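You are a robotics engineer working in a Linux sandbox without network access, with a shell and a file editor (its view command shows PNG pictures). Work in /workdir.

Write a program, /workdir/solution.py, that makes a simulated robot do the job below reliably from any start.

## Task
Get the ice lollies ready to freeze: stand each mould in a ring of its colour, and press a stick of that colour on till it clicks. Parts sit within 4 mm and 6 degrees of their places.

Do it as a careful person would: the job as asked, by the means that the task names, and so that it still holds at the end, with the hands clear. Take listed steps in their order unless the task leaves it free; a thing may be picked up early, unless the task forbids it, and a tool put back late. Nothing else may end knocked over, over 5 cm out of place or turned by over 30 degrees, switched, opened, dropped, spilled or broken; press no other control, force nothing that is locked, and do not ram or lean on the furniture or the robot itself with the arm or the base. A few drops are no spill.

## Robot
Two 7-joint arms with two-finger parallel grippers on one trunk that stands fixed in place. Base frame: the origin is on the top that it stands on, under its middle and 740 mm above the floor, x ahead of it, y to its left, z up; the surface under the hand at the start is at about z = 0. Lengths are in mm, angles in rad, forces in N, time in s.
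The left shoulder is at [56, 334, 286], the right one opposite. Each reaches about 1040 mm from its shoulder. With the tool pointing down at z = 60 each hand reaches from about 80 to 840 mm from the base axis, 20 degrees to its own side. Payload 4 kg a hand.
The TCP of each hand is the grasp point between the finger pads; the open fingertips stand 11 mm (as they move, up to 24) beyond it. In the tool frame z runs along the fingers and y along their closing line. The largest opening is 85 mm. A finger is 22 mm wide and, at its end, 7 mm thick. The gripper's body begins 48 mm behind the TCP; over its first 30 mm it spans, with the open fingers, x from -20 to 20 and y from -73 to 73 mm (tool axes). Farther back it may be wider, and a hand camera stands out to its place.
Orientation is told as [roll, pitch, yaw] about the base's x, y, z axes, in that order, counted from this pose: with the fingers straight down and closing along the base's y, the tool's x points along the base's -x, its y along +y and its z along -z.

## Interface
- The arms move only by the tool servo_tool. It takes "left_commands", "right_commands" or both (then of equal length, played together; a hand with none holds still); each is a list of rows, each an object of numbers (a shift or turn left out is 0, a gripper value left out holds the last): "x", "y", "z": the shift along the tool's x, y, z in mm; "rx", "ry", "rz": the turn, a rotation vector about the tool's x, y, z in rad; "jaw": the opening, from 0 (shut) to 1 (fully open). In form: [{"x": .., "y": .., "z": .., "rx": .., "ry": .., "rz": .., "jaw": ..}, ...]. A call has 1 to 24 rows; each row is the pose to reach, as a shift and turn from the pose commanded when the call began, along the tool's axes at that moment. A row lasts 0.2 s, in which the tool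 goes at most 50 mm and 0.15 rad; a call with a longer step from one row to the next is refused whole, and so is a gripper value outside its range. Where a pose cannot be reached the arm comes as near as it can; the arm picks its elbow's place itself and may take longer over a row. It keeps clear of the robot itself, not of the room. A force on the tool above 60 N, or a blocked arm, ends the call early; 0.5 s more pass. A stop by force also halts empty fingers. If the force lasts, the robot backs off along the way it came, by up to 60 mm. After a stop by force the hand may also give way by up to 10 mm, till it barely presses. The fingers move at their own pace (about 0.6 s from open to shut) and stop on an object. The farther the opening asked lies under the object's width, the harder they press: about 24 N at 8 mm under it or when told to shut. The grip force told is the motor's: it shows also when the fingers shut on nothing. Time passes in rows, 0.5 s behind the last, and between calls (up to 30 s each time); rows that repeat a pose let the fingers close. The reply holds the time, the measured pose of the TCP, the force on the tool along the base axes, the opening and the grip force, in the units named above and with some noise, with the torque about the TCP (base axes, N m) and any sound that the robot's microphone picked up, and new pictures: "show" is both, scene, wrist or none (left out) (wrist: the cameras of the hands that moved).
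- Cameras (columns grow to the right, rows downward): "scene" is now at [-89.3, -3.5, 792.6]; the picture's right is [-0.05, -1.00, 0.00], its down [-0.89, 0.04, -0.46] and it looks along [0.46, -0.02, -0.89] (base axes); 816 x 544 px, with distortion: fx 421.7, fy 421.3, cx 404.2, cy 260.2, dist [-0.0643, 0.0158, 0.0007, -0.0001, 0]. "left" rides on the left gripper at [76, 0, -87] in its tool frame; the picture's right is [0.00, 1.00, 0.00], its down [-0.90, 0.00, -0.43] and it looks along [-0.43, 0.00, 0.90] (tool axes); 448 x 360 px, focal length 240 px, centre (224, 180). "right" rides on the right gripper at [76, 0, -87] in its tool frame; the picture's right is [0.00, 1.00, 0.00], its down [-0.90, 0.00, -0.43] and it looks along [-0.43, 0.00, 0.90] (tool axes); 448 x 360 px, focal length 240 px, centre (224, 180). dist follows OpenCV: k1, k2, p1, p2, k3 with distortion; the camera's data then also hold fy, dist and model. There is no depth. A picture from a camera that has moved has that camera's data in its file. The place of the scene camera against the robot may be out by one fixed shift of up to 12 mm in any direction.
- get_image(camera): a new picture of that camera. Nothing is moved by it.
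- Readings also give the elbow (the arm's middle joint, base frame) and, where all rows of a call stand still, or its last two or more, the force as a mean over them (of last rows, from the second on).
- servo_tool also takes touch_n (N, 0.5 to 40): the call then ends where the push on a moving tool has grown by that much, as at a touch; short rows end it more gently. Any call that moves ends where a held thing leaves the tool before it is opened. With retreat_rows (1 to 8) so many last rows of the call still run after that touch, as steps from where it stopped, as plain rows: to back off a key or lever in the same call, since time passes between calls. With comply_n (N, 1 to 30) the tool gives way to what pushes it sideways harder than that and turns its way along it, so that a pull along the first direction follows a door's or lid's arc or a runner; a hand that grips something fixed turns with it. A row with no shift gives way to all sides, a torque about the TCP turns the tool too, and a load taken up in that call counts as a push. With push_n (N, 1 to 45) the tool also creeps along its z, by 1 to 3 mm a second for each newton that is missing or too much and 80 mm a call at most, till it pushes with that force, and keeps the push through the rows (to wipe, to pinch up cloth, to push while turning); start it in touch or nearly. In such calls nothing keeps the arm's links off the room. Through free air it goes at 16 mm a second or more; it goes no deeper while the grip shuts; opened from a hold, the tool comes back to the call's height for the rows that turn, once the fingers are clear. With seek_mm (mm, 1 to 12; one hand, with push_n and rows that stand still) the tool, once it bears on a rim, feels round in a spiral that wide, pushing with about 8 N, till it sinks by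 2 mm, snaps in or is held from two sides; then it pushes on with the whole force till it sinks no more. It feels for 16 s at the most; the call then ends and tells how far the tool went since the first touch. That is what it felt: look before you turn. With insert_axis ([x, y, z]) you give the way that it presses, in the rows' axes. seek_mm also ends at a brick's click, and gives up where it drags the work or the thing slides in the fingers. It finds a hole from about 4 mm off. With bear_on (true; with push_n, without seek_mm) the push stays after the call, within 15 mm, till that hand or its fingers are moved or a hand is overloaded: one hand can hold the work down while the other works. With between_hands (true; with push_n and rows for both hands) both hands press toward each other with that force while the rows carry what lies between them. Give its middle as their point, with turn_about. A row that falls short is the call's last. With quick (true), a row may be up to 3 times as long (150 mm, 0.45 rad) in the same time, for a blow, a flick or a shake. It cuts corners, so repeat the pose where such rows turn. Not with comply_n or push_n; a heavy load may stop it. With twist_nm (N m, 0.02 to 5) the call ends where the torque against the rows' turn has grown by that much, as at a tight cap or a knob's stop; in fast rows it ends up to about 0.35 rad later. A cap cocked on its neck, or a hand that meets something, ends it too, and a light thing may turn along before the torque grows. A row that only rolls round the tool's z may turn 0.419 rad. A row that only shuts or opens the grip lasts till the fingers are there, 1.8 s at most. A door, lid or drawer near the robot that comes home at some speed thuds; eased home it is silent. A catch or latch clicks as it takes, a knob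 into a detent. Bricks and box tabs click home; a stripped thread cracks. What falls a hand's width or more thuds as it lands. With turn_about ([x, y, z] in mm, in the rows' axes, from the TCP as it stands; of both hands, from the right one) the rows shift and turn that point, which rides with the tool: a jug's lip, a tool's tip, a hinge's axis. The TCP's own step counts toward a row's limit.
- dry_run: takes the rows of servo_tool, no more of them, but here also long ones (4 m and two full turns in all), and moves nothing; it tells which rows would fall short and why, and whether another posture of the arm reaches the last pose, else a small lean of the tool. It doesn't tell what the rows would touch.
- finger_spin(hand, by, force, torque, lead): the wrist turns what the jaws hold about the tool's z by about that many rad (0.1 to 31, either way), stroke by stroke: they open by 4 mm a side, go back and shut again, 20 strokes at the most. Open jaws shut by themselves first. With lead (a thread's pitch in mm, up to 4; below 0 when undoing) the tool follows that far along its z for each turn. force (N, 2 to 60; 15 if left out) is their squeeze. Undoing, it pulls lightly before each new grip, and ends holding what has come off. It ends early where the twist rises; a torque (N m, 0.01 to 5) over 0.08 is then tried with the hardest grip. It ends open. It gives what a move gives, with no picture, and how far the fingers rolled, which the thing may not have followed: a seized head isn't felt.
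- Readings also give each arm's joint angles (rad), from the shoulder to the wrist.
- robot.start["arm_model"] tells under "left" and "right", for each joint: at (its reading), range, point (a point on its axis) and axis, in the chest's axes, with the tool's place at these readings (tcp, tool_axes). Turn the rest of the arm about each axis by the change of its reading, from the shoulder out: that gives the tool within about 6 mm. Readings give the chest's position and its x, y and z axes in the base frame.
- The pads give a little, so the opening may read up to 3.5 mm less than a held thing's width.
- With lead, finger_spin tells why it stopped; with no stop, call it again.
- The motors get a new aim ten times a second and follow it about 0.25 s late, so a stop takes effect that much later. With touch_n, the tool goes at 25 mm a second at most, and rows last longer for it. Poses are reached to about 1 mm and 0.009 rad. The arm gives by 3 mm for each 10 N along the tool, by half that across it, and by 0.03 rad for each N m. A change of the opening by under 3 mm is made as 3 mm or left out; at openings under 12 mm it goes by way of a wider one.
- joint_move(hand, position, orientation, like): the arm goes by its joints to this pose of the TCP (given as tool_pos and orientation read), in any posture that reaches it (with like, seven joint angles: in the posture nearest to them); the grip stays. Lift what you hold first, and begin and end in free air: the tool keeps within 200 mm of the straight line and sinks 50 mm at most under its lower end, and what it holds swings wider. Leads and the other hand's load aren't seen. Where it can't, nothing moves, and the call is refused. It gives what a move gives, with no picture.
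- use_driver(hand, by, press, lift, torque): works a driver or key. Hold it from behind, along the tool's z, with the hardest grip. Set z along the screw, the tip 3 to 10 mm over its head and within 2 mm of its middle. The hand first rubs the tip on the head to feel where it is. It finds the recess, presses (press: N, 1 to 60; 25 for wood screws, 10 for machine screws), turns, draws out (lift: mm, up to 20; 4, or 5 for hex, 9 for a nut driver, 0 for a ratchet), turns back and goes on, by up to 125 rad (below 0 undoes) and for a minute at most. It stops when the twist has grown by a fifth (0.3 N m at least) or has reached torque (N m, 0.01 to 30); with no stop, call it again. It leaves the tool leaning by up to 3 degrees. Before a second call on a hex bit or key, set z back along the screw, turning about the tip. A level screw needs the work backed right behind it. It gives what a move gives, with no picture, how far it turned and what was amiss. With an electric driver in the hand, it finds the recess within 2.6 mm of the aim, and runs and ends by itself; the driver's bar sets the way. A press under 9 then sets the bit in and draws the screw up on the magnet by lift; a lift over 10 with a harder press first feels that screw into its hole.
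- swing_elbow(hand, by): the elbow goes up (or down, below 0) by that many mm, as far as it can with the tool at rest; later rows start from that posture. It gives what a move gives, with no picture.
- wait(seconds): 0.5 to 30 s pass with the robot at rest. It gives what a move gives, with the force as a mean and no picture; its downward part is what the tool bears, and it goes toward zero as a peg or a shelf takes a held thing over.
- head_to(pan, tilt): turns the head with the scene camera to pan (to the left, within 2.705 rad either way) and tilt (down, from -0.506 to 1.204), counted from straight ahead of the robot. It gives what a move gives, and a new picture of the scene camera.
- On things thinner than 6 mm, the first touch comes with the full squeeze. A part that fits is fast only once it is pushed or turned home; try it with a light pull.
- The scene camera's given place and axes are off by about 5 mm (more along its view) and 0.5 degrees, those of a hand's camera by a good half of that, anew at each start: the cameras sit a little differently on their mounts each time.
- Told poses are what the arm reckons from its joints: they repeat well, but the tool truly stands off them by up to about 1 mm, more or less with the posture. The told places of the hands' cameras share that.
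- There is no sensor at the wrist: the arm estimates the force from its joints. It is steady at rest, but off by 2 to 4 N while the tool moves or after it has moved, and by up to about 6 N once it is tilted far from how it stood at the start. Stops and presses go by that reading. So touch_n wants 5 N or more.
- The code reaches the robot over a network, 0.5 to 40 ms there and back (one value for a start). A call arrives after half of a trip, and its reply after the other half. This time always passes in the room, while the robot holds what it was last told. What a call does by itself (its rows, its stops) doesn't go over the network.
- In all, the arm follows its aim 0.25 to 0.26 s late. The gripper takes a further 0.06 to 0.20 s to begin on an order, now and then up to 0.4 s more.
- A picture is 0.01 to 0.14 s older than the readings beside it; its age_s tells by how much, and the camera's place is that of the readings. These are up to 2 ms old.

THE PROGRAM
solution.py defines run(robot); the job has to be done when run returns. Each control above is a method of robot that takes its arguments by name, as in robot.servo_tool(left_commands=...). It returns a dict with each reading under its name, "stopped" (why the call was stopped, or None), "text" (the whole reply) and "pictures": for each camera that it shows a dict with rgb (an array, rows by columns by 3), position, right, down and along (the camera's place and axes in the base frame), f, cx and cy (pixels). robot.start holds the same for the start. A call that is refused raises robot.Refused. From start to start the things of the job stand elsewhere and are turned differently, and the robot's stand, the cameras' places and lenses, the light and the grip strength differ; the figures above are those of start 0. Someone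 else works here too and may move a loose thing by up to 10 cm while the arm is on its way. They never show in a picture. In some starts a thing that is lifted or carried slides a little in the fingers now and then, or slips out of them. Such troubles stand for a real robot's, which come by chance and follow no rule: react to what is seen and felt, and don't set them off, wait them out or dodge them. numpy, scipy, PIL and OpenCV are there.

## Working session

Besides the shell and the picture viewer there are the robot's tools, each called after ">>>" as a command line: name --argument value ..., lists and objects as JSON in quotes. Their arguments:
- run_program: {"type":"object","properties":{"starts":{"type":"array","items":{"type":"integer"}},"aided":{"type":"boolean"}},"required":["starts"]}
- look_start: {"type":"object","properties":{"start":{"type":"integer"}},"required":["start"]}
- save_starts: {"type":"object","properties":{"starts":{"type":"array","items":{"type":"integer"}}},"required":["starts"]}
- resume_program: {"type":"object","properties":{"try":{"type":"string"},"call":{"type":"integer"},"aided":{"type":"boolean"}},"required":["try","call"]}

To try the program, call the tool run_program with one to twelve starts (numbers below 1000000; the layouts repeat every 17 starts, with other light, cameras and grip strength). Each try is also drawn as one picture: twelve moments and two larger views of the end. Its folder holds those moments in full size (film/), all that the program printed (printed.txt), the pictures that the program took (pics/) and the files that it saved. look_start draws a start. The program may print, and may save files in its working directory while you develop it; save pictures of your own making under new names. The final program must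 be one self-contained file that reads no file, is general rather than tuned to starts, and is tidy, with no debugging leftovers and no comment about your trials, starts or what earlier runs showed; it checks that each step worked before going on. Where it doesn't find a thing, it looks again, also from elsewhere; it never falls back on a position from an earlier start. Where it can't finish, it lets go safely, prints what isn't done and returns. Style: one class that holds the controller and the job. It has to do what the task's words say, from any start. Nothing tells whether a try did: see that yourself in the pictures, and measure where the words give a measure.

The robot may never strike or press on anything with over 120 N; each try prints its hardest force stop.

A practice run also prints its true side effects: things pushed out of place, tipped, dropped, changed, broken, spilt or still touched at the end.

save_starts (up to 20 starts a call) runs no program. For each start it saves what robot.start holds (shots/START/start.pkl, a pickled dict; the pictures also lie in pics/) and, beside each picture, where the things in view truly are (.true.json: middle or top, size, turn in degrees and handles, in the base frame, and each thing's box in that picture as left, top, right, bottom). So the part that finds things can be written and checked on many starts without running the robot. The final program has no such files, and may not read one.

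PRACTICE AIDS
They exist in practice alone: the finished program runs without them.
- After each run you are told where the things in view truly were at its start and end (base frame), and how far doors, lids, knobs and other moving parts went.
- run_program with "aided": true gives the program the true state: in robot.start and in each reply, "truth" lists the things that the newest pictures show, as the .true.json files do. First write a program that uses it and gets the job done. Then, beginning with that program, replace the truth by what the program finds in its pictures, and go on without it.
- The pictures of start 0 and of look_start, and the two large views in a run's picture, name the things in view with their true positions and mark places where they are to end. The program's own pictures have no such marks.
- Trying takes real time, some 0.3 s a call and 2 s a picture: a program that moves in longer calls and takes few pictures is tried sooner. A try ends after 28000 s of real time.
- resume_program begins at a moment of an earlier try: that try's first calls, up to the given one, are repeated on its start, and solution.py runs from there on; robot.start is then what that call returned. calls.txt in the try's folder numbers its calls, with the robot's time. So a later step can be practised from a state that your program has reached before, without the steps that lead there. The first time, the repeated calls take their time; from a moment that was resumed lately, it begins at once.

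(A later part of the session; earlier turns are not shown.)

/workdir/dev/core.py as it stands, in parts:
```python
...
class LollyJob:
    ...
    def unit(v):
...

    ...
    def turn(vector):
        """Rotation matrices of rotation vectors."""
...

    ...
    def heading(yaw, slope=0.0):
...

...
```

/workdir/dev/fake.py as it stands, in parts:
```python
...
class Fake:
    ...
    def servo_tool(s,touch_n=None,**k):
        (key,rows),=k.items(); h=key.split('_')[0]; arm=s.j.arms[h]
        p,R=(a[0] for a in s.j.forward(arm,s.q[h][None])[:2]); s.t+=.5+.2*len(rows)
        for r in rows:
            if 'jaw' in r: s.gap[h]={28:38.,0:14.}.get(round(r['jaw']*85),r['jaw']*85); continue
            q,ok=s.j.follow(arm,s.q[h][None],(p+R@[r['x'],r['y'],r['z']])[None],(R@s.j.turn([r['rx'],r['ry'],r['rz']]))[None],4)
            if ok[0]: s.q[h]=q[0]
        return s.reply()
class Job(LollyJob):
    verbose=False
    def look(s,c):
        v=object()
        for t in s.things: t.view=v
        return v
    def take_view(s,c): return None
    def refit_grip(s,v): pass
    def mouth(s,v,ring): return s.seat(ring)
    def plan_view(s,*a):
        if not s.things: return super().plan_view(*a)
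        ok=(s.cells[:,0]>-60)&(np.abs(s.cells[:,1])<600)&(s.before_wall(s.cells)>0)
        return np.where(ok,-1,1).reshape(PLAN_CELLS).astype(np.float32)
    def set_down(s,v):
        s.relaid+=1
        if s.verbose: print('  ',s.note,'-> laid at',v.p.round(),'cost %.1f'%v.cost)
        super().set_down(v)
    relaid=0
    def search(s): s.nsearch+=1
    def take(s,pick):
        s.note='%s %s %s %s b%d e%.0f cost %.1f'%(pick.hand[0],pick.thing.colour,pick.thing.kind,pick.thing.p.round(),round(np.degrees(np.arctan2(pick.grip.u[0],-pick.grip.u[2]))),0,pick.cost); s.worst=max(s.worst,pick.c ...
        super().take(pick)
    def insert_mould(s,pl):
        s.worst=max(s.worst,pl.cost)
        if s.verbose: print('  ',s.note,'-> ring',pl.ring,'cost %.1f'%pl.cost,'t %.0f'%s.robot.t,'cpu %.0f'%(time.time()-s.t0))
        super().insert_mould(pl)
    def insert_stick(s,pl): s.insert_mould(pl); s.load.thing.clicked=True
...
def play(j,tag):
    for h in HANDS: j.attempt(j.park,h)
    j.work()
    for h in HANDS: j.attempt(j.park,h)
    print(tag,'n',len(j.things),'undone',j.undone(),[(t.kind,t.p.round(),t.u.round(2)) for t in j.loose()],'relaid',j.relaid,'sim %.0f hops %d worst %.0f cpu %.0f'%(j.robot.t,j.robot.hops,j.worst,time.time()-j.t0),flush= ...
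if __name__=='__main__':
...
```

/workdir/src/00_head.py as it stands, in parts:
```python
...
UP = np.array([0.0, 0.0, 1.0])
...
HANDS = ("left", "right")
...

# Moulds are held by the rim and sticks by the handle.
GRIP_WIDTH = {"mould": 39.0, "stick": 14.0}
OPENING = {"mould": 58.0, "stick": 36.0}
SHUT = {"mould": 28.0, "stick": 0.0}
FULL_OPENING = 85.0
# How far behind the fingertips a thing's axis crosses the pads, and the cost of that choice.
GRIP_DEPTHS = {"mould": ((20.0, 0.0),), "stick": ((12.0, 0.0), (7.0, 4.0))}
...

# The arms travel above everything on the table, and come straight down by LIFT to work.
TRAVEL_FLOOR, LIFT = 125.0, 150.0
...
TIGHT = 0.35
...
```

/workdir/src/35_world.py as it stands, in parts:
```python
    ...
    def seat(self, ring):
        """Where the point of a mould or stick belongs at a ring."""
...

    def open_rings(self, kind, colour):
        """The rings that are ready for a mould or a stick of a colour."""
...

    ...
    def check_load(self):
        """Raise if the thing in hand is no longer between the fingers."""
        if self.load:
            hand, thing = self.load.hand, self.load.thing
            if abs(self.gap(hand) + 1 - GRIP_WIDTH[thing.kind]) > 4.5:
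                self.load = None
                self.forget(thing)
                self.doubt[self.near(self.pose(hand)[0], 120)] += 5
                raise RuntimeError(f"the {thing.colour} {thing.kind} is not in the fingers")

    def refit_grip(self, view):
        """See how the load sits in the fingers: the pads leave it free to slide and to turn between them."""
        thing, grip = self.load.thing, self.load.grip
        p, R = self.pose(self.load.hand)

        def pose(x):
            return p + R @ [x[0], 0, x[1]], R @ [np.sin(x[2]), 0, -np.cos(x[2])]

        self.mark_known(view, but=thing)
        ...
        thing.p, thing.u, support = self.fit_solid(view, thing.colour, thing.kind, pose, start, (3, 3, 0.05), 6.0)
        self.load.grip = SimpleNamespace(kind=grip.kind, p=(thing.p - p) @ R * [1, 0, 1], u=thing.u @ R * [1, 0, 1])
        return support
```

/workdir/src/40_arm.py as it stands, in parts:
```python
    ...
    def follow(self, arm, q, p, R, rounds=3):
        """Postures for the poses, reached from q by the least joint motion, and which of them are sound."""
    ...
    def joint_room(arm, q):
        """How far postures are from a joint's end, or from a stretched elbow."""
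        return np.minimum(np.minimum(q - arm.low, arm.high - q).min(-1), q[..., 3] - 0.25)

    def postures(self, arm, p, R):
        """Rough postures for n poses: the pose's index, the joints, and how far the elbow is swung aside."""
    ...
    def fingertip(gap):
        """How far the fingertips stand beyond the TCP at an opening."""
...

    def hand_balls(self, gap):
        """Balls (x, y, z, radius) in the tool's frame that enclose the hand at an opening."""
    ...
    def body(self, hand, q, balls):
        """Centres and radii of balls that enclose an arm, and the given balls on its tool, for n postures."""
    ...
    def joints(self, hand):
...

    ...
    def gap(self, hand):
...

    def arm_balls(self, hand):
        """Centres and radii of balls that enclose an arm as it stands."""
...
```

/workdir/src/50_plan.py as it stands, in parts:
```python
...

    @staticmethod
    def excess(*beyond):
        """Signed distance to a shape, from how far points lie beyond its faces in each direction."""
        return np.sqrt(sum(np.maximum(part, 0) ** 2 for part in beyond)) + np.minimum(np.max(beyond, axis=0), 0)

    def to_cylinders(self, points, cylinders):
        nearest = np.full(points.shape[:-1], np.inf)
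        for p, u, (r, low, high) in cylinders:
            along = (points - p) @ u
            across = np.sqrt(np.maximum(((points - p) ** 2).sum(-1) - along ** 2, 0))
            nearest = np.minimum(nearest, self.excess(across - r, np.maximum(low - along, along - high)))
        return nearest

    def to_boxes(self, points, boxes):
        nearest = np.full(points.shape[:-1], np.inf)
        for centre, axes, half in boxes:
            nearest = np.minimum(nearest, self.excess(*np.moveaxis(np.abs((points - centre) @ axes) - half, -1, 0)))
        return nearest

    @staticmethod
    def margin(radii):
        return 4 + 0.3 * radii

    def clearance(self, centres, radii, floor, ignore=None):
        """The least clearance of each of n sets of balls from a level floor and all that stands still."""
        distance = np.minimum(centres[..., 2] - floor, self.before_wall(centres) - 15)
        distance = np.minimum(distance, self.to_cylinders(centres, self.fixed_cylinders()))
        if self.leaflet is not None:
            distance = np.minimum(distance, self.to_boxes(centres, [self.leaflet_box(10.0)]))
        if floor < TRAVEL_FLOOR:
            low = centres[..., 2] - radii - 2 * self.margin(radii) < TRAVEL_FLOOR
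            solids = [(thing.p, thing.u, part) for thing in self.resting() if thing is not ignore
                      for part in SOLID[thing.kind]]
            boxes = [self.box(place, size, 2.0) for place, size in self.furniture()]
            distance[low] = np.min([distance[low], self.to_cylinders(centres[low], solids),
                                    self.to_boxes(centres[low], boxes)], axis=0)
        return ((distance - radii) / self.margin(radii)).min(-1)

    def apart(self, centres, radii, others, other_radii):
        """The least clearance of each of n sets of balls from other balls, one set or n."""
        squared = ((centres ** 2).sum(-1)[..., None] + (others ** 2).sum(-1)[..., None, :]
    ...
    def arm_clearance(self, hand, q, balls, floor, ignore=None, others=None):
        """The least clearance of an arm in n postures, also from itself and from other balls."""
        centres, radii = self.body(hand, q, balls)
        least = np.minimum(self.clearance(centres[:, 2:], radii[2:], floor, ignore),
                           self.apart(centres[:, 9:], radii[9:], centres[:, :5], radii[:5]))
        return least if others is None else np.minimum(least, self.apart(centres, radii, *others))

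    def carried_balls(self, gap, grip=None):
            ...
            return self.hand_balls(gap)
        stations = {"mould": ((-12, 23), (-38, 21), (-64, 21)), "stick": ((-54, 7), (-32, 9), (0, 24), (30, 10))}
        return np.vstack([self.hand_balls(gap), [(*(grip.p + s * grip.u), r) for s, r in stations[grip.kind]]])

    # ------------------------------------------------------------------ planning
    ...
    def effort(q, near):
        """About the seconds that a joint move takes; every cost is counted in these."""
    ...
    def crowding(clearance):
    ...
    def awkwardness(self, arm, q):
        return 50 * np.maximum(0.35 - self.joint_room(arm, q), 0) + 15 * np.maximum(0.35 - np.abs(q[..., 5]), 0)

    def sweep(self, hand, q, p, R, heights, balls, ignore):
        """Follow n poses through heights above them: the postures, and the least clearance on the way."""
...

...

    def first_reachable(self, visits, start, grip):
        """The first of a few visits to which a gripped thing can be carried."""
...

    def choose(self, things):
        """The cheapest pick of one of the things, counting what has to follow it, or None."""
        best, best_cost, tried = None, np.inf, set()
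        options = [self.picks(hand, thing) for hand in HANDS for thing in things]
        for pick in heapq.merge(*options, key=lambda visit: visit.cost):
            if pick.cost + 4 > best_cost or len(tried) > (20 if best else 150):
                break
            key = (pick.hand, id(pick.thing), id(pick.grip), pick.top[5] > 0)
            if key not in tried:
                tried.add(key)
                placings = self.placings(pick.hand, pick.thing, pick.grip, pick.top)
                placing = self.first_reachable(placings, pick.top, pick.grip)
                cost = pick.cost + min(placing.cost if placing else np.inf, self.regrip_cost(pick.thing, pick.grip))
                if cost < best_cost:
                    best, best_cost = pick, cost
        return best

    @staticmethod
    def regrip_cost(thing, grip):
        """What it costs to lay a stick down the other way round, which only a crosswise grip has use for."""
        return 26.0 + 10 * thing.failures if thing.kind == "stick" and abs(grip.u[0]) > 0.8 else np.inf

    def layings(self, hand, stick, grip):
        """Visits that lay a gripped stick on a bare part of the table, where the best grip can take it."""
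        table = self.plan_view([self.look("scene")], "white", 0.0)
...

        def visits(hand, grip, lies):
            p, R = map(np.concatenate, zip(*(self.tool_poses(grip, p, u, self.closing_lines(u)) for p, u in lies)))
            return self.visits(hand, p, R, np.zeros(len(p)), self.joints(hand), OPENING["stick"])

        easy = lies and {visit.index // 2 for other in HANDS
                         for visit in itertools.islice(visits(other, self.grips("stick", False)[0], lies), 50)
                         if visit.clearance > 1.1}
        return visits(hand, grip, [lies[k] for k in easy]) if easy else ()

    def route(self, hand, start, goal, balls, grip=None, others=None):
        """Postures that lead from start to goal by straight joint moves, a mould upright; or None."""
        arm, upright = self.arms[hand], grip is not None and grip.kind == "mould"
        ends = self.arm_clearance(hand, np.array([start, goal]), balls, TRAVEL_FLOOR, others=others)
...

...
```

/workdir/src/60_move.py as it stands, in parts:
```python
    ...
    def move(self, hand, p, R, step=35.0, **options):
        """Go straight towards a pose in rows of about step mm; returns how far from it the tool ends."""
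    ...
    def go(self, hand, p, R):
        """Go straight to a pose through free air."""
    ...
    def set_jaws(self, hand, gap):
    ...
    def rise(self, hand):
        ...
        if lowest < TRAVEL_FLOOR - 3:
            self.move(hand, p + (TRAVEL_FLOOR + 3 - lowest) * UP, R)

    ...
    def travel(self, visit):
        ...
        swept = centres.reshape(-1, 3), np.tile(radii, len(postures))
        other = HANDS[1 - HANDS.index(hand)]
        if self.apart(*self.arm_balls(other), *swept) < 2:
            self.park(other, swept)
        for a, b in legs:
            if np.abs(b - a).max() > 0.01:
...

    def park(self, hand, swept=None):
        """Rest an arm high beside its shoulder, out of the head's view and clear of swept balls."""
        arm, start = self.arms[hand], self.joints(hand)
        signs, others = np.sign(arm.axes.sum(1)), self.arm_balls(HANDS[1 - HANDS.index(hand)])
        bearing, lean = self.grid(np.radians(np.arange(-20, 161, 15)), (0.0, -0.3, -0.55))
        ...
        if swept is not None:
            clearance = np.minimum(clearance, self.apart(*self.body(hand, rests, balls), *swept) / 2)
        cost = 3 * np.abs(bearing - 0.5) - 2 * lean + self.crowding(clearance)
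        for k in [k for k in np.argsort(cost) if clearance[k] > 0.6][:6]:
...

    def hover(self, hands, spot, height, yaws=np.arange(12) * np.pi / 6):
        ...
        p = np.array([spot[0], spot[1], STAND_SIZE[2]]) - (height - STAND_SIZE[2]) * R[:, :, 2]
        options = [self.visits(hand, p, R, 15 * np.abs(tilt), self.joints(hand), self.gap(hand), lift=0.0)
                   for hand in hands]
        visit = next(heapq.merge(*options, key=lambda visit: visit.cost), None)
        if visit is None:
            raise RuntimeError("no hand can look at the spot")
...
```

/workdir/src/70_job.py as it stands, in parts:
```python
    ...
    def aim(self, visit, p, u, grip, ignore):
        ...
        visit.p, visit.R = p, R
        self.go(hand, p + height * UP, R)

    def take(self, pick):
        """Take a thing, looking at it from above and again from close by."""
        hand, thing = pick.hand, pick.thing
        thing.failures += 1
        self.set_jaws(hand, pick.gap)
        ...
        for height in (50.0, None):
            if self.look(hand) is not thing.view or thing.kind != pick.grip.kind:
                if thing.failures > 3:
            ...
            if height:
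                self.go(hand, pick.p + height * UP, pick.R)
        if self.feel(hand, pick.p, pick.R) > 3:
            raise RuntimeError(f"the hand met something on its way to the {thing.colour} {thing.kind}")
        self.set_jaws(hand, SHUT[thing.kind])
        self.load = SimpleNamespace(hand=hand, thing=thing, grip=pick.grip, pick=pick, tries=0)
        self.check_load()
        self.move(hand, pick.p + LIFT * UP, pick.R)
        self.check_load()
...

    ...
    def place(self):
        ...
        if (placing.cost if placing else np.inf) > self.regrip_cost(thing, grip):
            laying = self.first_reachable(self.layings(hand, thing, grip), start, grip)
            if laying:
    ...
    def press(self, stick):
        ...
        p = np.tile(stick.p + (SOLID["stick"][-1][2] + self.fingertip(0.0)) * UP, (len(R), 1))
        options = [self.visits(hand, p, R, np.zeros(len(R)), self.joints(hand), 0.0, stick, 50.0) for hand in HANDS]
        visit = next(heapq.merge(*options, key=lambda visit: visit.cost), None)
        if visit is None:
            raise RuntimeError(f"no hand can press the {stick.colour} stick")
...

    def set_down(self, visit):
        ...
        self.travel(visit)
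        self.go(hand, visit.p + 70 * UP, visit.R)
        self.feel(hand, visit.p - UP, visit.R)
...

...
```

```bash
cd /workdir && python - <<'E'
def sub(f,a,b,n=1):
    s=open(f).read(); assert s.count(a)==n,(f,a,s.count(a)); open(f,'w').write(s.replace(a,b))
def between(f,a,b,new):
    s=open(f).read(); i=s.index(a); k=s.index(b,i); open(f,'w').write(s[:i]+new+s[k:])
between('src/00_head.py','# Moulds are held by','# The arms travel','''# The parts that can be gripped. A stick held by its blade has to be laid down and taken again.
GRIP_WIDTH = {"rim": 39.0, "handle": 14.0, "blade": 7.0}
# For each part: the opening, how far behind the fingertips the axis crosses the pads, and a cost.
GRIP_SETTINGS = {"rim": ((58.0, 20.0, 0), (49.0, 20.0, 8)),
                 "handle": ((36.0, 12.0, 0), (24.0, 8.0, 8)),
                 "blade": ((24.0, 9.0, 0), (16.0, 6.0, 8))}
# Costs of the angles, in degrees, between the fingers and the axis; below 0 the camera is on the low side.
UPRIGHT_TILTS = {0: 0, -15: 2, 15: 2, -30: 4, 30: 4, -45: 7, 45: 7}
LYING_TILTS = {"handle": {-45: 0, -30: 1, -60: 4, 45: 4, 60: 5, -72: 8, 72: 8, 85: 11, -85: 12},
               "blade": {-85: 0, 85: 0, -110: 1, 110: 1, -65: 3, 65: 3, -135: 4, 135: 4}}
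FULL_OPENING = 85.0

''')
f='src/50_plan.py'
between(f,'    def sweep(','    def first_reachable(','''    @staticmethod
    def away(R):
        """The direction nearest to straight up that keeps between the fingers, scaled to a rise of one."""
        closing = R[..., 1]
        return (UP - closing[..., 2:] * closing) / np.maximum(1 - closing[..., 2:] ** 2, 0.5)

    def sweep(self, hand, q, p, R, heights, balls, ignore):
        """Follow n poses through heights above them: the postures, and the least clearance on the way."""
        path, least = [], np.inf
        for height in heights:
            q, sound = self.follow(self.arms[hand], q, p + height * self.away(R), R)
            least = np.minimum(least, np.where(sound, self.arm_clearance(hand, q, balls, 0.0, ignore), -1.0))
            path.append(q)
        return np.stack(path, 1), least

    def visits(self, hand, p, R, cost, near, gap, ignore=None, lift=LIFT):
        """Ways for an arm to come straight down on one of n poses, roughly the cheapest first."""
        arm, balls = self.arms[hand], self.hand_balls(gap)
        clearance = self.clearance(p[:, None] + balls[:, :3] @ R.transpose(0, 2, 1), balls[:, 3], 0.0, ignore)
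        usable = np.flatnonzero(clearance > TIGHT)
        if not len(usable):
            return
        index, q, swivel = self.postures(arm, p[usable], R[usable])
        index = usable[index]
        cost = cost[index] + 2 * np.abs(swivel) + 14 * np.abs(R[index, 2, 1])
        order = np.argsort(cost + self.crowding(clearance[index]) + self.effort(q, near) + self.awkwardness(arm, q))
        for batch in filter(len, np.split(order, (60, 180, 420, 900))):
            which = index[batch]
            heights = lift * np.array([0, 0.12, 0.3, 0.6, 1])
            path, least = self.sweep(hand, q[batch], p[which], R[which], heights, balls, ignore)
            total = (cost[batch] + self.crowding(least) + self.effort(path[:, -1], near)
                     + self.awkwardness(arm, path).max(1))
            for k in np.argsort(total):
                if least[k] > TIGHT:
                    yield SimpleNamespace(hand=hand, index=which[k], p=p[which[k]], R=R[which[k]], path=path[k],
                                          top=path[k, -1], gap=gap, clearance=least[k], cost=total[k])

    def grip(self, part, tilt, opening, depth):
        """A way to hold a part: the thing's point and axis in the tool's frame."""
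        sine, cosine = np.sin(np.radians(tilt)), np.cos(np.radians(tilt))
        finger = depth * abs(cosine) + 11 * abs(sine)
        station = {"rim": -4.0, "handle": 8 + finger, "blade": -12 - finger - 35 * max(cosine, 0)}[part]
        u = np.array([sine, 0.0, -cosine])
        return SimpleNamespace(part=part, opening=opening, u=u,
                               p=(self.fingertip(GRIP_WIDTH[part]) - depth) * UP - station * u)

    def tool_poses(self, grip, p, u, closing):
        """Poses of the tool that hold a thing at (p, u) by a grip, for n rough closing lines."""
        closing = self.unit(np.cross(np.cross(u, np.atleast_2d(closing)), u))
        held = np.array([grip.u, [0, 1, 0], np.cross(grip.u, [0, 1, 0])])
        R = np.stack([np.broadcast_to(u, closing.shape), closing, np.cross(u, closing)], 2) @ held
        return p - R @ grip.p, R

    def closing_lines(self, u, rolls=(0.0,)):
        """Directions across a thing: all round an upright one, and level or rolled across a lying one."""
        if u[2] > 0.95:
            return self.heading(np.arange(24) * np.pi / 12)
        level = self.unit(np.cross(UP, u))
        return np.array([self.turn((roll + flip) * u) @ level for roll in rolls for flip in (0, np.pi)])

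    def picks(self, hand, thing):
        """Visits that take a thing, roughly the cheapest first; failures on it stir the choice."""
        upright, closing = thing.u[2] > 0.95, self.closing_lines(thing.u, (0.0, -0.25, 0.25, -0.5, 0.5))

        def by(part, opening, depth, surcharge):
            tilts = UPRIGHT_TILTS if upright else LYING_TILTS[part]
            grips = [self.grip(part, tilt, opening, depth) for tilt in tilts]
            p, R = map(np.concatenate, zip(*(self.tool_poses(grip, thing.p, thing.u, closing) for grip in grips)))
            cost = np.repeat(list(tilts.values()), len(closing)) + surcharge + REGRIP_COST * (part == "blade")
            cost = cost + thing.failures * self.random.uniform(10, 25, len(cost))
            for visit in self.visits(hand, p, R, cost, self.joints(hand), opening, thing):
                visit.thing, visit.grip = thing, grips[visit.index // len(closing)]
                yield visit

        parts = ["rim"] if thing.kind == "mould" else ["handle"] if upright else LYING_TILTS
        return self.cheapest(by(part, *setting) for part in parts for setting in GRIP_SETTINGS[part])

    @staticmethod
    def cheapest(sources):
        return heapq.merge(*sources, key=lambda visit: visit.cost)

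    def placings(self, hand, thing, grip, near):
        """Visits that bring a gripped thing to a ring that waits for it."""
        if grip.part == "blade":
            return
        rings, closing = self.open_rings(thing.kind, thing.colour), self.closing_lines(UP)
        p, R = map(np.concatenate, zip(*(self.tool_poses(grip, self.seat(ring), UP, closing) for ring in rings)))
        cost = thing.failures * self.random.uniform(0, 15, len(p))
        for visit in self.visits(hand, p, R, cost, near, grip.opening, thing):
            visit.ring = rings[visit.index // len(closing)]
            yield visit

''')
between(f,'    def choose(','    def layings(','''    def choose(self, things):
        """The cheapest pick of one of the things, counting what has to follow it, or None."""
        best, best_cost, tried = None, np.inf, []
        for pick in self.cheapest(self.picks(hand, thing) for hand in HANDS for thing in things):
            if pick.cost + 4 > best_cost or len(tried) > (20 if best else 150):
                break
            if any(pick.grip is other.grip and pick.top[5] * other.top[5] > 0 for other in tried):
                continue
            tried.append(pick)
            placings = self.placings(pick.hand, pick.thing, pick.grip, pick.top)
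            placing = self.first_reachable(placings, pick.top, pick.grip)
            cost = pick.cost + min(placing.cost if placing else np.inf, self.regrip_cost(pick.thing, pick.grip))
            if cost < best_cost:
                best, best_cost = pick, cost
        return best

    @staticmethod
    def regrip_cost(thing, grip):
        """What laying a stick down to take it again adds to a pick; only a crosswise grip has use for it."""
        if grip.part == "blade":
            return 4.0
        return REGRIP_COST + 10 * thing.failures if grip.part == "handle" and abs(grip.u[0]) > 0.8 else np.inf

''')
sub(f,'def layings(self, hand, stick, grip):','def layings(self, hand, grip):')
sub(f,'''self.joints(hand), OPENING["stick"])

        easy = lies and {visit.index // 2 for other in HANDS
                         for visit in itertools.islice(visits(other, self.grips("stick", False)[0], lies), 50)
                         if visit.clearance > 1.1}
''','''self.joints(hand), grip.opening)

        best = self.grip("handle", -45, *GRIP_SETTINGS["handle"][0][:2])
        easy = lies and {visit.index // 2 for other in HANDS for visit in itertools.islice(visits(other, best, lies), 80)
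                         if visit.clearance > 1.1}
''')
sub(f,'grip is not None and grip.kind == "mould"','grip is not None and grip.part == "rim"')
sub(f,'''        stations = {"mould": ((-12, 23), (-38, 21), (-64, 21)), "stick": ((-54, 7), (-32, 9), (0, 24), (30, 10))}
        return np.vstack([self.hand_balls(gap), [(*(grip.p + s * grip.u), r) for s, r in stations[grip.kind]]])
''','''        mould, stick = ((-12, 23), (-38, 21), (-64, 21)), ((-54, 7), (-32, 9), (0, 24), (30, 10))
        load = [(*(grip.p + s * grip.u), r) for s, r in (mould if grip.part == "rim" else stick)]
        return np.vstack([self.hand_balls(gap), load])
''')
sub(f,'''        least = np.minimum(self.clearance(centres[:, 2:], radii[2:], floor, ignore),
                           self.apart(centres[:, 9:], radii[9:], centres[:, :5], radii[:5]))
        return least if others is None else np.minimum(least, self.apart(centres, radii, *others))
''','''        others = others or (self.arms[OTHER[hand]].points[1:2] + 90 * UP, np.array([62.0]))
        return np.min([self.clearance(centres[:, 2:], radii[2:], floor, ignore), self.apart(centres, radii, *others),
                       self.apart(centres[:, 9:], radii[9:], centres[:, :5], radii[:5])], axis=0)
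''')
sub(f,'also from itself and from other balls."""','also from itself and from the other arm\'s balls."""')
sub(f,'np.maximum(0.35 - self.joint_room(arm, q), 0)','np.maximum(0.3 - self.joint_room(arm, q), 0)')
sub('src/00_head.py','KINDS =','OTHER = {"left": "right", "right": "left"}\nKINDS =')
sub('src/00_head.py','FULL_OPENING = 85.0\n','REGRIP_COST = 26.0\nFULL_OPENING = 85.0\n')
sub('src/40_arm.py','''        return np.minimum(np.minimum(q - arm.low, arm.high - q).min(-1), q[..., 3] - 0.25)''','''        reserve = np.array([0.06, 0.06, 0.06, 0.0, 0.06, 0.06, 0.06])
        return np.minimum((np.minimum(q - arm.low, arm.high - q) - reserve).min(-1), q[..., 3] - 0.25)''')
f='src/60_move.py'
sub(f,'self.move(hand, p + (TRAVEL_FLOOR + 3 - lowest) * UP, R)','self.move(hand, p + (TRAVEL_FLOOR + 3 - lowest) * self.away(R), R)')
sub(f,'''        other = HANDS[1 - HANDS.index(hand)]
        if self.apart(*self.arm_balls(other), *swept) < 2:
            self.park(other, swept)
''','''        if self.apart(*self.arm_balls(OTHER[hand]), *swept) < 1:
            self.park(OTHER[hand], swept)
''')
sub(f,'self.arm_balls(HANDS[1 - HANDS.index(hand)])','self.arm_balls(OTHER[hand])')
sub(f,'''            clearance = np.minimum(clearance, self.apart(*self.body(hand, rests, balls), *swept) / 2)
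''','''            clearance = np.minimum(clearance, self.apart(*self.body(hand, rests, balls), *swept))
''')
sub(f,'''        options = [self.visits(hand, p, R, 15 * np.abs(tilt), self.joints(hand), self.gap(hand), lift=0.0)
                   for hand in hands]
        visit = next(heapq.merge(*options, key=lambda visit: visit.cost), None)
''','''        visit = next(self.cheapest(self.visits(hand, p, R, 15 * np.abs(tilt), self.joints(hand), self.gap(hand), lift=0)
                                   for hand in hands), None)
''')
f='src/70_job.py'
sub(f,'''        options = [self.visits(hand, p, R, np.zeros(len(R)), self.joints(hand), 0.0, stick, 50.0) for hand in HANDS]
        visit = next(heapq.merge(*options, key=lambda visit: visit.cost), None)
''','''        visit = next(self.cheapest(self.visits(hand, p, R, np.zeros(len(R)), self.joints(hand), 0.0, stick, 50.0)
                                   for hand in HANDS), None)
''')
sub(f,'self.go(hand, p + height * UP, R)','self.go(hand, p + height * self.away(R), R)')
sub(f,'self.go(hand, pick.p + height * UP, pick.R)','self.go(hand, pick.p + height * self.away(pick.R), pick.R)')
sub(f,'self.move(hand, pick.p + LIFT * UP, pick.R)','self.move(hand, pick.p + LIFT * self.away(pick.R), pick.R)')
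sub(f,'self.go(hand, visit.p + 70 * UP, visit.R)','self.go(hand, visit.p + 70 * self.away(visit.R), visit.R)')
sub(f,'''        hand, thing = pick.hand, pick.thing
''','''        hand, thing, kind = pick.hand, pick.thing, pick.thing.kind
''')
sub(f,'thing.kind != pick.grip.kind','thing.kind != kind')
sub(f,'self.set_jaws(hand, SHUT[thing.kind])','self.set_jaws(hand, 28.0 if kind == "mould" else 0.0)')
sub(f,'self.layings(hand, thing, grip)','self.layings(hand, grip)')
f='src/35_world.py'
sub(f,'GRIP_WIDTH[thing.kind]','GRIP_WIDTH[self.load.grip.part]')
sub(f,'''        self.load.grip = SimpleNamespace(kind=grip.kind, p=(thing.p - p) @ R * [1, 0, 1], u=thing.u @ R * [1, 0, 1])
''','''        grip.p, grip.u = (thing.p - p) @ R * [1, 0, 1], thing.u @ R * [1, 0, 1]
''')
f='dev/fake.py'
sub(f,"{28:38.,0:14.}.get","{28:38.,0:GRIP_WIDTH[s.j.part]}.get")
sub(f,"        s.note='%s %s %s %s b%d e%.0f cost %.1f'%(pick.hand[0],pick.thing.colour,pick.thing.kind,","        s.part=pick.grip.part\n        s.note='%s %s %s %s b%d gap %.0f roll %.2f cl %.1f cost %.1f'%(pick.hand[0],pick.thing.colour,s.part,")
sub(f,",0,pick.cost);",",pick.gap,pick.R[2,1],pick.clearance,pick.cost); s.least=min(s.least,pick.clearance);")
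sub(f,"    relaid=0\n","    relaid=0; part='handle'; least=9\n")
sub(f,"'relaid',j.relaid,","'relaid',j.relaid,'least %.2f'%j.least,")
E
dev/build.sh; export OMP_NUM_THREADS=1 OPENBLAS_NUM_THREADS=1; (python dev/fake.py -v 0 1 2 | grep -v rim > /tmp/o1.txt 2>&1 ; python dev/fake.py 3 4 5 6 7 8 >> /tmp/o1.txt 2>&1 ) & python dev/fake.py 9 10 11 12 13 14 15 16 > /tmp/o2.txt 2>&1; wait; cat /tmp/o1.txt /tmp/o2.txt
```

```text
   l green handle [ 216. -295.   23.] b-45 gap 36 roll -0.00 cl 1.7 cost 9.1 -> ring 5 cost 8.5 t 189 cpu 5
   l purple handle [ 210. -132.   23.] b-72 gap 36 roll 0.00 cl 1.2 cost 17.2 -> ring 4 cost 7.1 t 217 cpu 7
   r orange handle [155. 113.  23.] b72 gap 36 roll 0.00 cl 1.9 cost 16.9 -> ring 2 cost 10.0 t 255 cpu 8
   r purple handle [ 462. -303.   23.] b85 gap 36 roll -0.00 cl 1.2 cost 21.6 -> ring 0 cost 8.8 t 284 cpu 9
   r orange handle [ 505. -202.   23.] b-72 gap 24 roll 0.00 cl 2.4 cost 22.4 -> ring 3 cost 13.1 t 315 cpu 10
   r green blade [ 360. -450.   23.] b-110 gap 24 roll 0.00 cl 2.2 cost 34.1 -> laid at [ 500. -219.   38.] cost 3.7
   r green handle [ 500. -250.   23.] b-30 gap 36 roll 0.00 cl 1.7 cost 20.2 -> ring 1 cost 11.0 t 370 cpu 11
0 n 12 undone [] [] relaid 1 least 1.15 sim 390 hops 48 worst 34 cpu 11
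   r purple handle [ 421. -226.   23.] b-45 gap 36 roll 0.00 cl 1.7 cost 7.1 -> ring 0 cost 8.6 t 188 cpu 6
   r green handle [ 255. -384.   68.] b-30 gap 36 roll 0.00 cl 2.9 cost 7.7 -> ring 1 cost 5.3 t 214 cpu 7
   l orange handle [  40. -149.   23.] b-60 gap 36 roll 0.00 cl 1.5 cost 13.9 -> ring 2 cost 9.9 t 251 cpu 8
   r orange handle [ 459. -342.   23.] b-72 gap 36 roll 0.00 cl 1.9 cost 15.0 -> ring 3 cost 10.4 t 287 cpu 9
   r purple handle [ 159. -182.   23.] b-60 gap 24 roll -0.25 cl 1.1 cost 28.5 -> ring 4 cost 8.8 t 318 cpu 11
   r green handle [ 271. -464.   22.] b85 gap 36 roll -0.23 cl 1.3 cost 26.0 -> ring 5 cost 20.5 t 361 cpu 12
1 n 12 undone [] [] relaid 0 least 1.07 sim 386 hops 52 worst 29 cpu 12
   r purple handle [218. -14.  23.] b-60 gap 36 roll 0.00 cl 1.2 cost 12.2 -> ring 5 cost 7.4 t 171 cpu 5
   l purple handle [ 155. -178.   23.] b60 gap 36 roll 0.00 cl 1.5 cost 13.8 -> ring 1 cost 6.6 t 205 cpu 7
   l orange handle [206. -97.  23.] b-60 gap 36 roll 0.00 cl 1.7 cost 7.9 -> ring 3 cost 8.6 t 232 cpu 8
   r green blade [ 464. -234.   23.] b-85 gap 24 roll 0.00 cl 2.5 cost 29.2 -> laid at [500. -75.  39.] cost 2.4
   r green handle [ 500. -100.   23.] b-30 gap 36 roll 0.00 cl 1.7 cost 22.5 -> ring 4 cost 8.8 t 287 cpu 10
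   r orange blade [ 350. -459.   23.] b-110 gap 24 roll -0.00 cl 2.2 cost 33.7 -> laid at [ 500. -119.   38.] cost 5.3
   r orange handle [ 500. -150.   23.] b45 gap 36 roll 0.00 cl 1.7 cost 24.6 -> ring 2 cost 12.4 t 345 cpu 11
   l green handle [ 172. -332.   23.] b-45 gap 24 roll 0.48 cl 0.8 cost 32.9 -> ring 0 cost 8.6 t 383 cpu 12
2 n 12 undone [] [] relaid 2 least 0.83 sim 397 hops 50 worst 34 cpu 12
3 n 12 undone [] [] relaid 1 least 1.66 sim 399 hops 48 worst 32 cpu 11
4 n 12 undone [] [] relaid 1 least 1.57 sim 421 hops 51 worst 33 cpu 13
5 n 12 undone [] [] relaid 1 least 1.11 sim 400 hops 51 worst 32 cpu 12
6 n 12 undone [] [] relaid 1 least 1.15 sim 403 hops 52 worst 31 cpu 14
7 n 11 undone ['one green mould has no stick clicked on'] [] relaid 2 least 0.96 sim 383 hops 51 worst 41 cpu 11
take: the left arm has no free way
take: the left arm has no free way
take: the left arm has no free way
take: the left arm has no free way
8 n 12 undone [] [] relaid 1 least 0.93 sim 418 hops 58 worst 96 cpu 15
9 n 12 undone [] [] relaid 1 least 1.04 sim 415 hops 55 worst 33 cpu 10
10 n 12 undone [] [] relaid 2 least 0.88 sim 415 hops 46 worst 36 cpu 13
11 n 12 undone [] [] relaid 1 least 1.22 sim 411 hops 56 worst 33 cpu 11
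12 n 12 undone [] [] relaid 1 least 0.79 sim 376 hops 45 worst 32 cpu 12
13 n 12 undone [] [] relaid 2 least 1.51 sim 411 hops 54 worst 39 cpu 11
14 n 12 undone [] [] relaid 2 least 1.66 sim 428 hops 54 worst 39 cpu 12
15 n 12 undone [] [] relaid 0 least 0.85 sim 367 hops 49 worst 22 cpu 12
16 n 12 undone [] [] relaid 0 least 1.18 sim 356 hops 44 worst 19 cpu 12
```

```bash
cd /workdir; ls; ls src dev runs; cat dev/build.sh; wc -l src/*; cat src/00_head.py src/05_init.py src/10_geom.py
```

```text
dev
pics
runs
shots
solution.py
src
start0
dev:
build.sh
colstat.py
core.py
fake.py
kin.py
mont.py
probe_lib.py
rect.py
test_shots.py
why.py

runs:
002_start0
003_start0
004_start0

src:
00_head.py
05_init.py
10_geom.py
20_vision.py
30_things.py
35_world.py
40_arm.py
50_plan.py
60_move.py
70_job.py
#!/bin/bash
cd /workdir; cat src/*.py > dev/core.py
if [ "$1" = final ]; then cp dev/core.py solution.py; elif [ "$1" = debug ]; then cat dev/core.py dev/harness.py > solution.py; fi
   58 src/00_head.py
   14 src/05_init.py
   50 src/10_geom.py
  310 src/20_vision.py
  114 src/30_things.py
  134 src/35_world.py
  130 src/40_arm.py
  257 src/50_plan.py
  117 src/60_move.py
  304 src/70_job.py
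 1488 total
"""Stand six ice-lolly moulds in the rings of their colours and click a stick onto each.

Lengths are in mm and angles in rad, in the robot's base frame. Moulds and sticks are solids
of revolution, told by a point p and an axis u. A mould's point is the middle of its mouth,
a stick's the middle of the underside of its lid, and u points up when they are in place.
A step that does not work raises RuntimeError; the job then looks again and plans anew.
"""
import heapq
import itertools
from types import SimpleNamespace

import cv2
import numpy as np
from scipy.spatial.transform import Rotation

UP = np.array([0.0, 0.0, 1.0])
TOOL_DOWN = np.diag([-1.0, 1.0, -1.0])
HANDS = ("left", "right")
OTHER = {"left": "right", "right": "left"}
KINDS = ("mould", "stick")
COLOURS = ("green", "purple", "orange")

# Solids are stacks of cylinders: (radius, from, to) along the axis.
SOLID = {"mould": ((19.5, -8.0, 0.0), (17.0, -80.0, -8.0)),
         "stick": ((3.5, -59.5, -8.0), (14.0, -8.0, 0.0), (23.0, 0.0, 5.0), (7.0, 5.0, 37.0))}
OPAQUE = {"mould": SOLID["mould"][:1], "stick": SOLID["stick"], "ring": ((28.0, 0.0, 0.0),)}
MOULD_HEIGHT = 80.0
RING_PLACES = np.array([(x, y) for y in (-35.0, 35.0) for x in (-70.0, 0.0, 70.0)])
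STAND_SIZE = np.array([220.0, 144.0, 50.0])
SEAT_HEIGHT = 85.0
HOLDER_SIZE = np.array([200.0, 130.0, 60.0])
LEAFLET_WIDTH, LEAFLET_LENGTH, LEAFLET_LEAN = 420.0, 305.0, 0.52
# A lying stick rests on its lid's edge alone, or also on its tip, or on its handle's end.
STICK_SLOPES = (0.0, 0.33, -0.47)

# The parts that can be gripped. A stick held by its blade has to be laid down and taken again.
GRIP_WIDTH = {"rim": 39.0, "handle": 14.0, "blade": 7.0}
# For each part: the opening, how far behind the fingertips the axis crosses the pads, and a cost.
GRIP_SETTINGS = {"rim": ((58.0, 20.0, 0), (49.0, 20.0, 8)),
                 "handle": ((36.0, 12.0, 0), (24.0, 8.0, 8)),
                 "blade": ((24.0, 9.0, 0), (16.0, 6.0, 8))}
# Costs of the angles, in degrees, between the fingers and the axis; below 0 the camera is on the low side.
UPRIGHT_TILTS = {0: 0, -15: 2, 15: 2, -30: 4, 30: 4, -45: 7, 45: 7}
LYING_TILTS = {"handle": {-45: 0, -30: 1, -60: 4, 45: 4, 60: 5, -72: 8, 72: 8, 85: 11, -85: 12},
               "blade": {-85: 0, 85: 0, -110: 1, 110: 1, -65: 3, 65: 3, -135: 4, 135: 4}}
REGRIP_COST = 26.0
FULL_OPENING = 85.0

# The arms travel above everything on the table, and come straight down by LIFT to work.
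TRAVEL_FLOOR, LIFT = 125.0, 150.0
# Clearances count in comfortable margins; this share of one is the least that is accepted.
TIGHT = 0.35

PLAN_ORIGIN, PLAN_STEP, PLAN_CELLS = np.array([-200.0, -900.0]), 5.0, (270, 360)


class LollyJob:
    """The controller and the job."""

    def __init__(self, robot):
        self.robot = robot
        self.state = robot.start
        self.arms = {hand: self.read_arm(hand) for hand in HANDS}
        self.balance = {camera: self.table_chroma(picture["rgb"])
                        for camera, picture in robot.start["pictures"].items()}
        self.correction = {camera: np.zeros(6) for camera in self.balance}
        self.cells = np.column_stack(self.grid(*map(np.arange, PLAN_CELLS))) * PLAN_STEP + PLAN_ORIGIN
        self.doubt = np.ones(len(self.cells))
        self.stand = self.ring_colours = self.holder = self.leaflet = self.wall = None
        self.things = []
        self.load = None
        self.random = np.random.default_rng(0)
    # ------------------------------------------------------------------ geometry

    @staticmethod
    def unit(v):
        return v / np.maximum(np.linalg.norm(v, axis=-1, keepdims=True), 1e-9)

    @staticmethod
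    def turn(vector):
        """Rotation matrices of rotation vectors."""
        return Rotation.from_rotvec(vector).as_matrix()

    @staticmethod
    def grid(*values):
        """Every combination of the values, one array for each argument."""
        return [axis.ravel() for axis in np.meshgrid(*values, indexing="ij")]

    @staticmethod
    def heading(yaw, slope=0.0):
        yaw, slope = np.broadcast_arrays(yaw, slope)
        return np.stack([np.cos(yaw) * np.cos(slope), np.sin(yaw) * np.cos(slope), np.sin(slope)], -1)

    @staticmethod
    def depth_below(kind, u):
        """How far a solid reaches below its point when its axis is u."""
        rise = np.asarray(u)[..., 2]
        flat = np.sqrt(np.maximum(1 - rise ** 2, 0))
        return np.max([r * flat - s * rise for r, *ends in SOLID[kind] for s in ends], axis=0)

    def ring_centres(self, stand):
        """The six rings of a stand at (x, y, yaw)."""
        local = np.column_stack([RING_PLACES, np.full(6, STAND_SIZE[2])])
        return local @ self.turn(stand[2] * UP).T + [stand[0], stand[1], 0]

    @staticmethod
    def is_over(place, size, points):
        """Which points lie over the footprint of a box that stands at (x, y, yaw)."""
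        x, y, cos, sin = points[..., 0] - place[0], points[..., 1] - place[1], np.cos(place[2]), np.sin(place[2])
        return (np.abs(x * cos + y * sin) < size[0] / 2) & (np.abs(y * cos - x * sin) < size[1] / 2)

    def furniture(self):
        """Place and size of the stand and the holder, as far as they have been found."""
        return [(place, size) for place, size in ((self.stand, STAND_SIZE), (self.holder, HOLDER_SIZE))
                if place is not None]

    def before_wall(self, points):
        """How far points lie on our side of the wall."""
        if self.wall is None:
            return np.full(points.shape[:-1], np.inf)
        return (self.wall[:2] - points[..., :2]) @ self.heading(self.wall[2])[:2]
```

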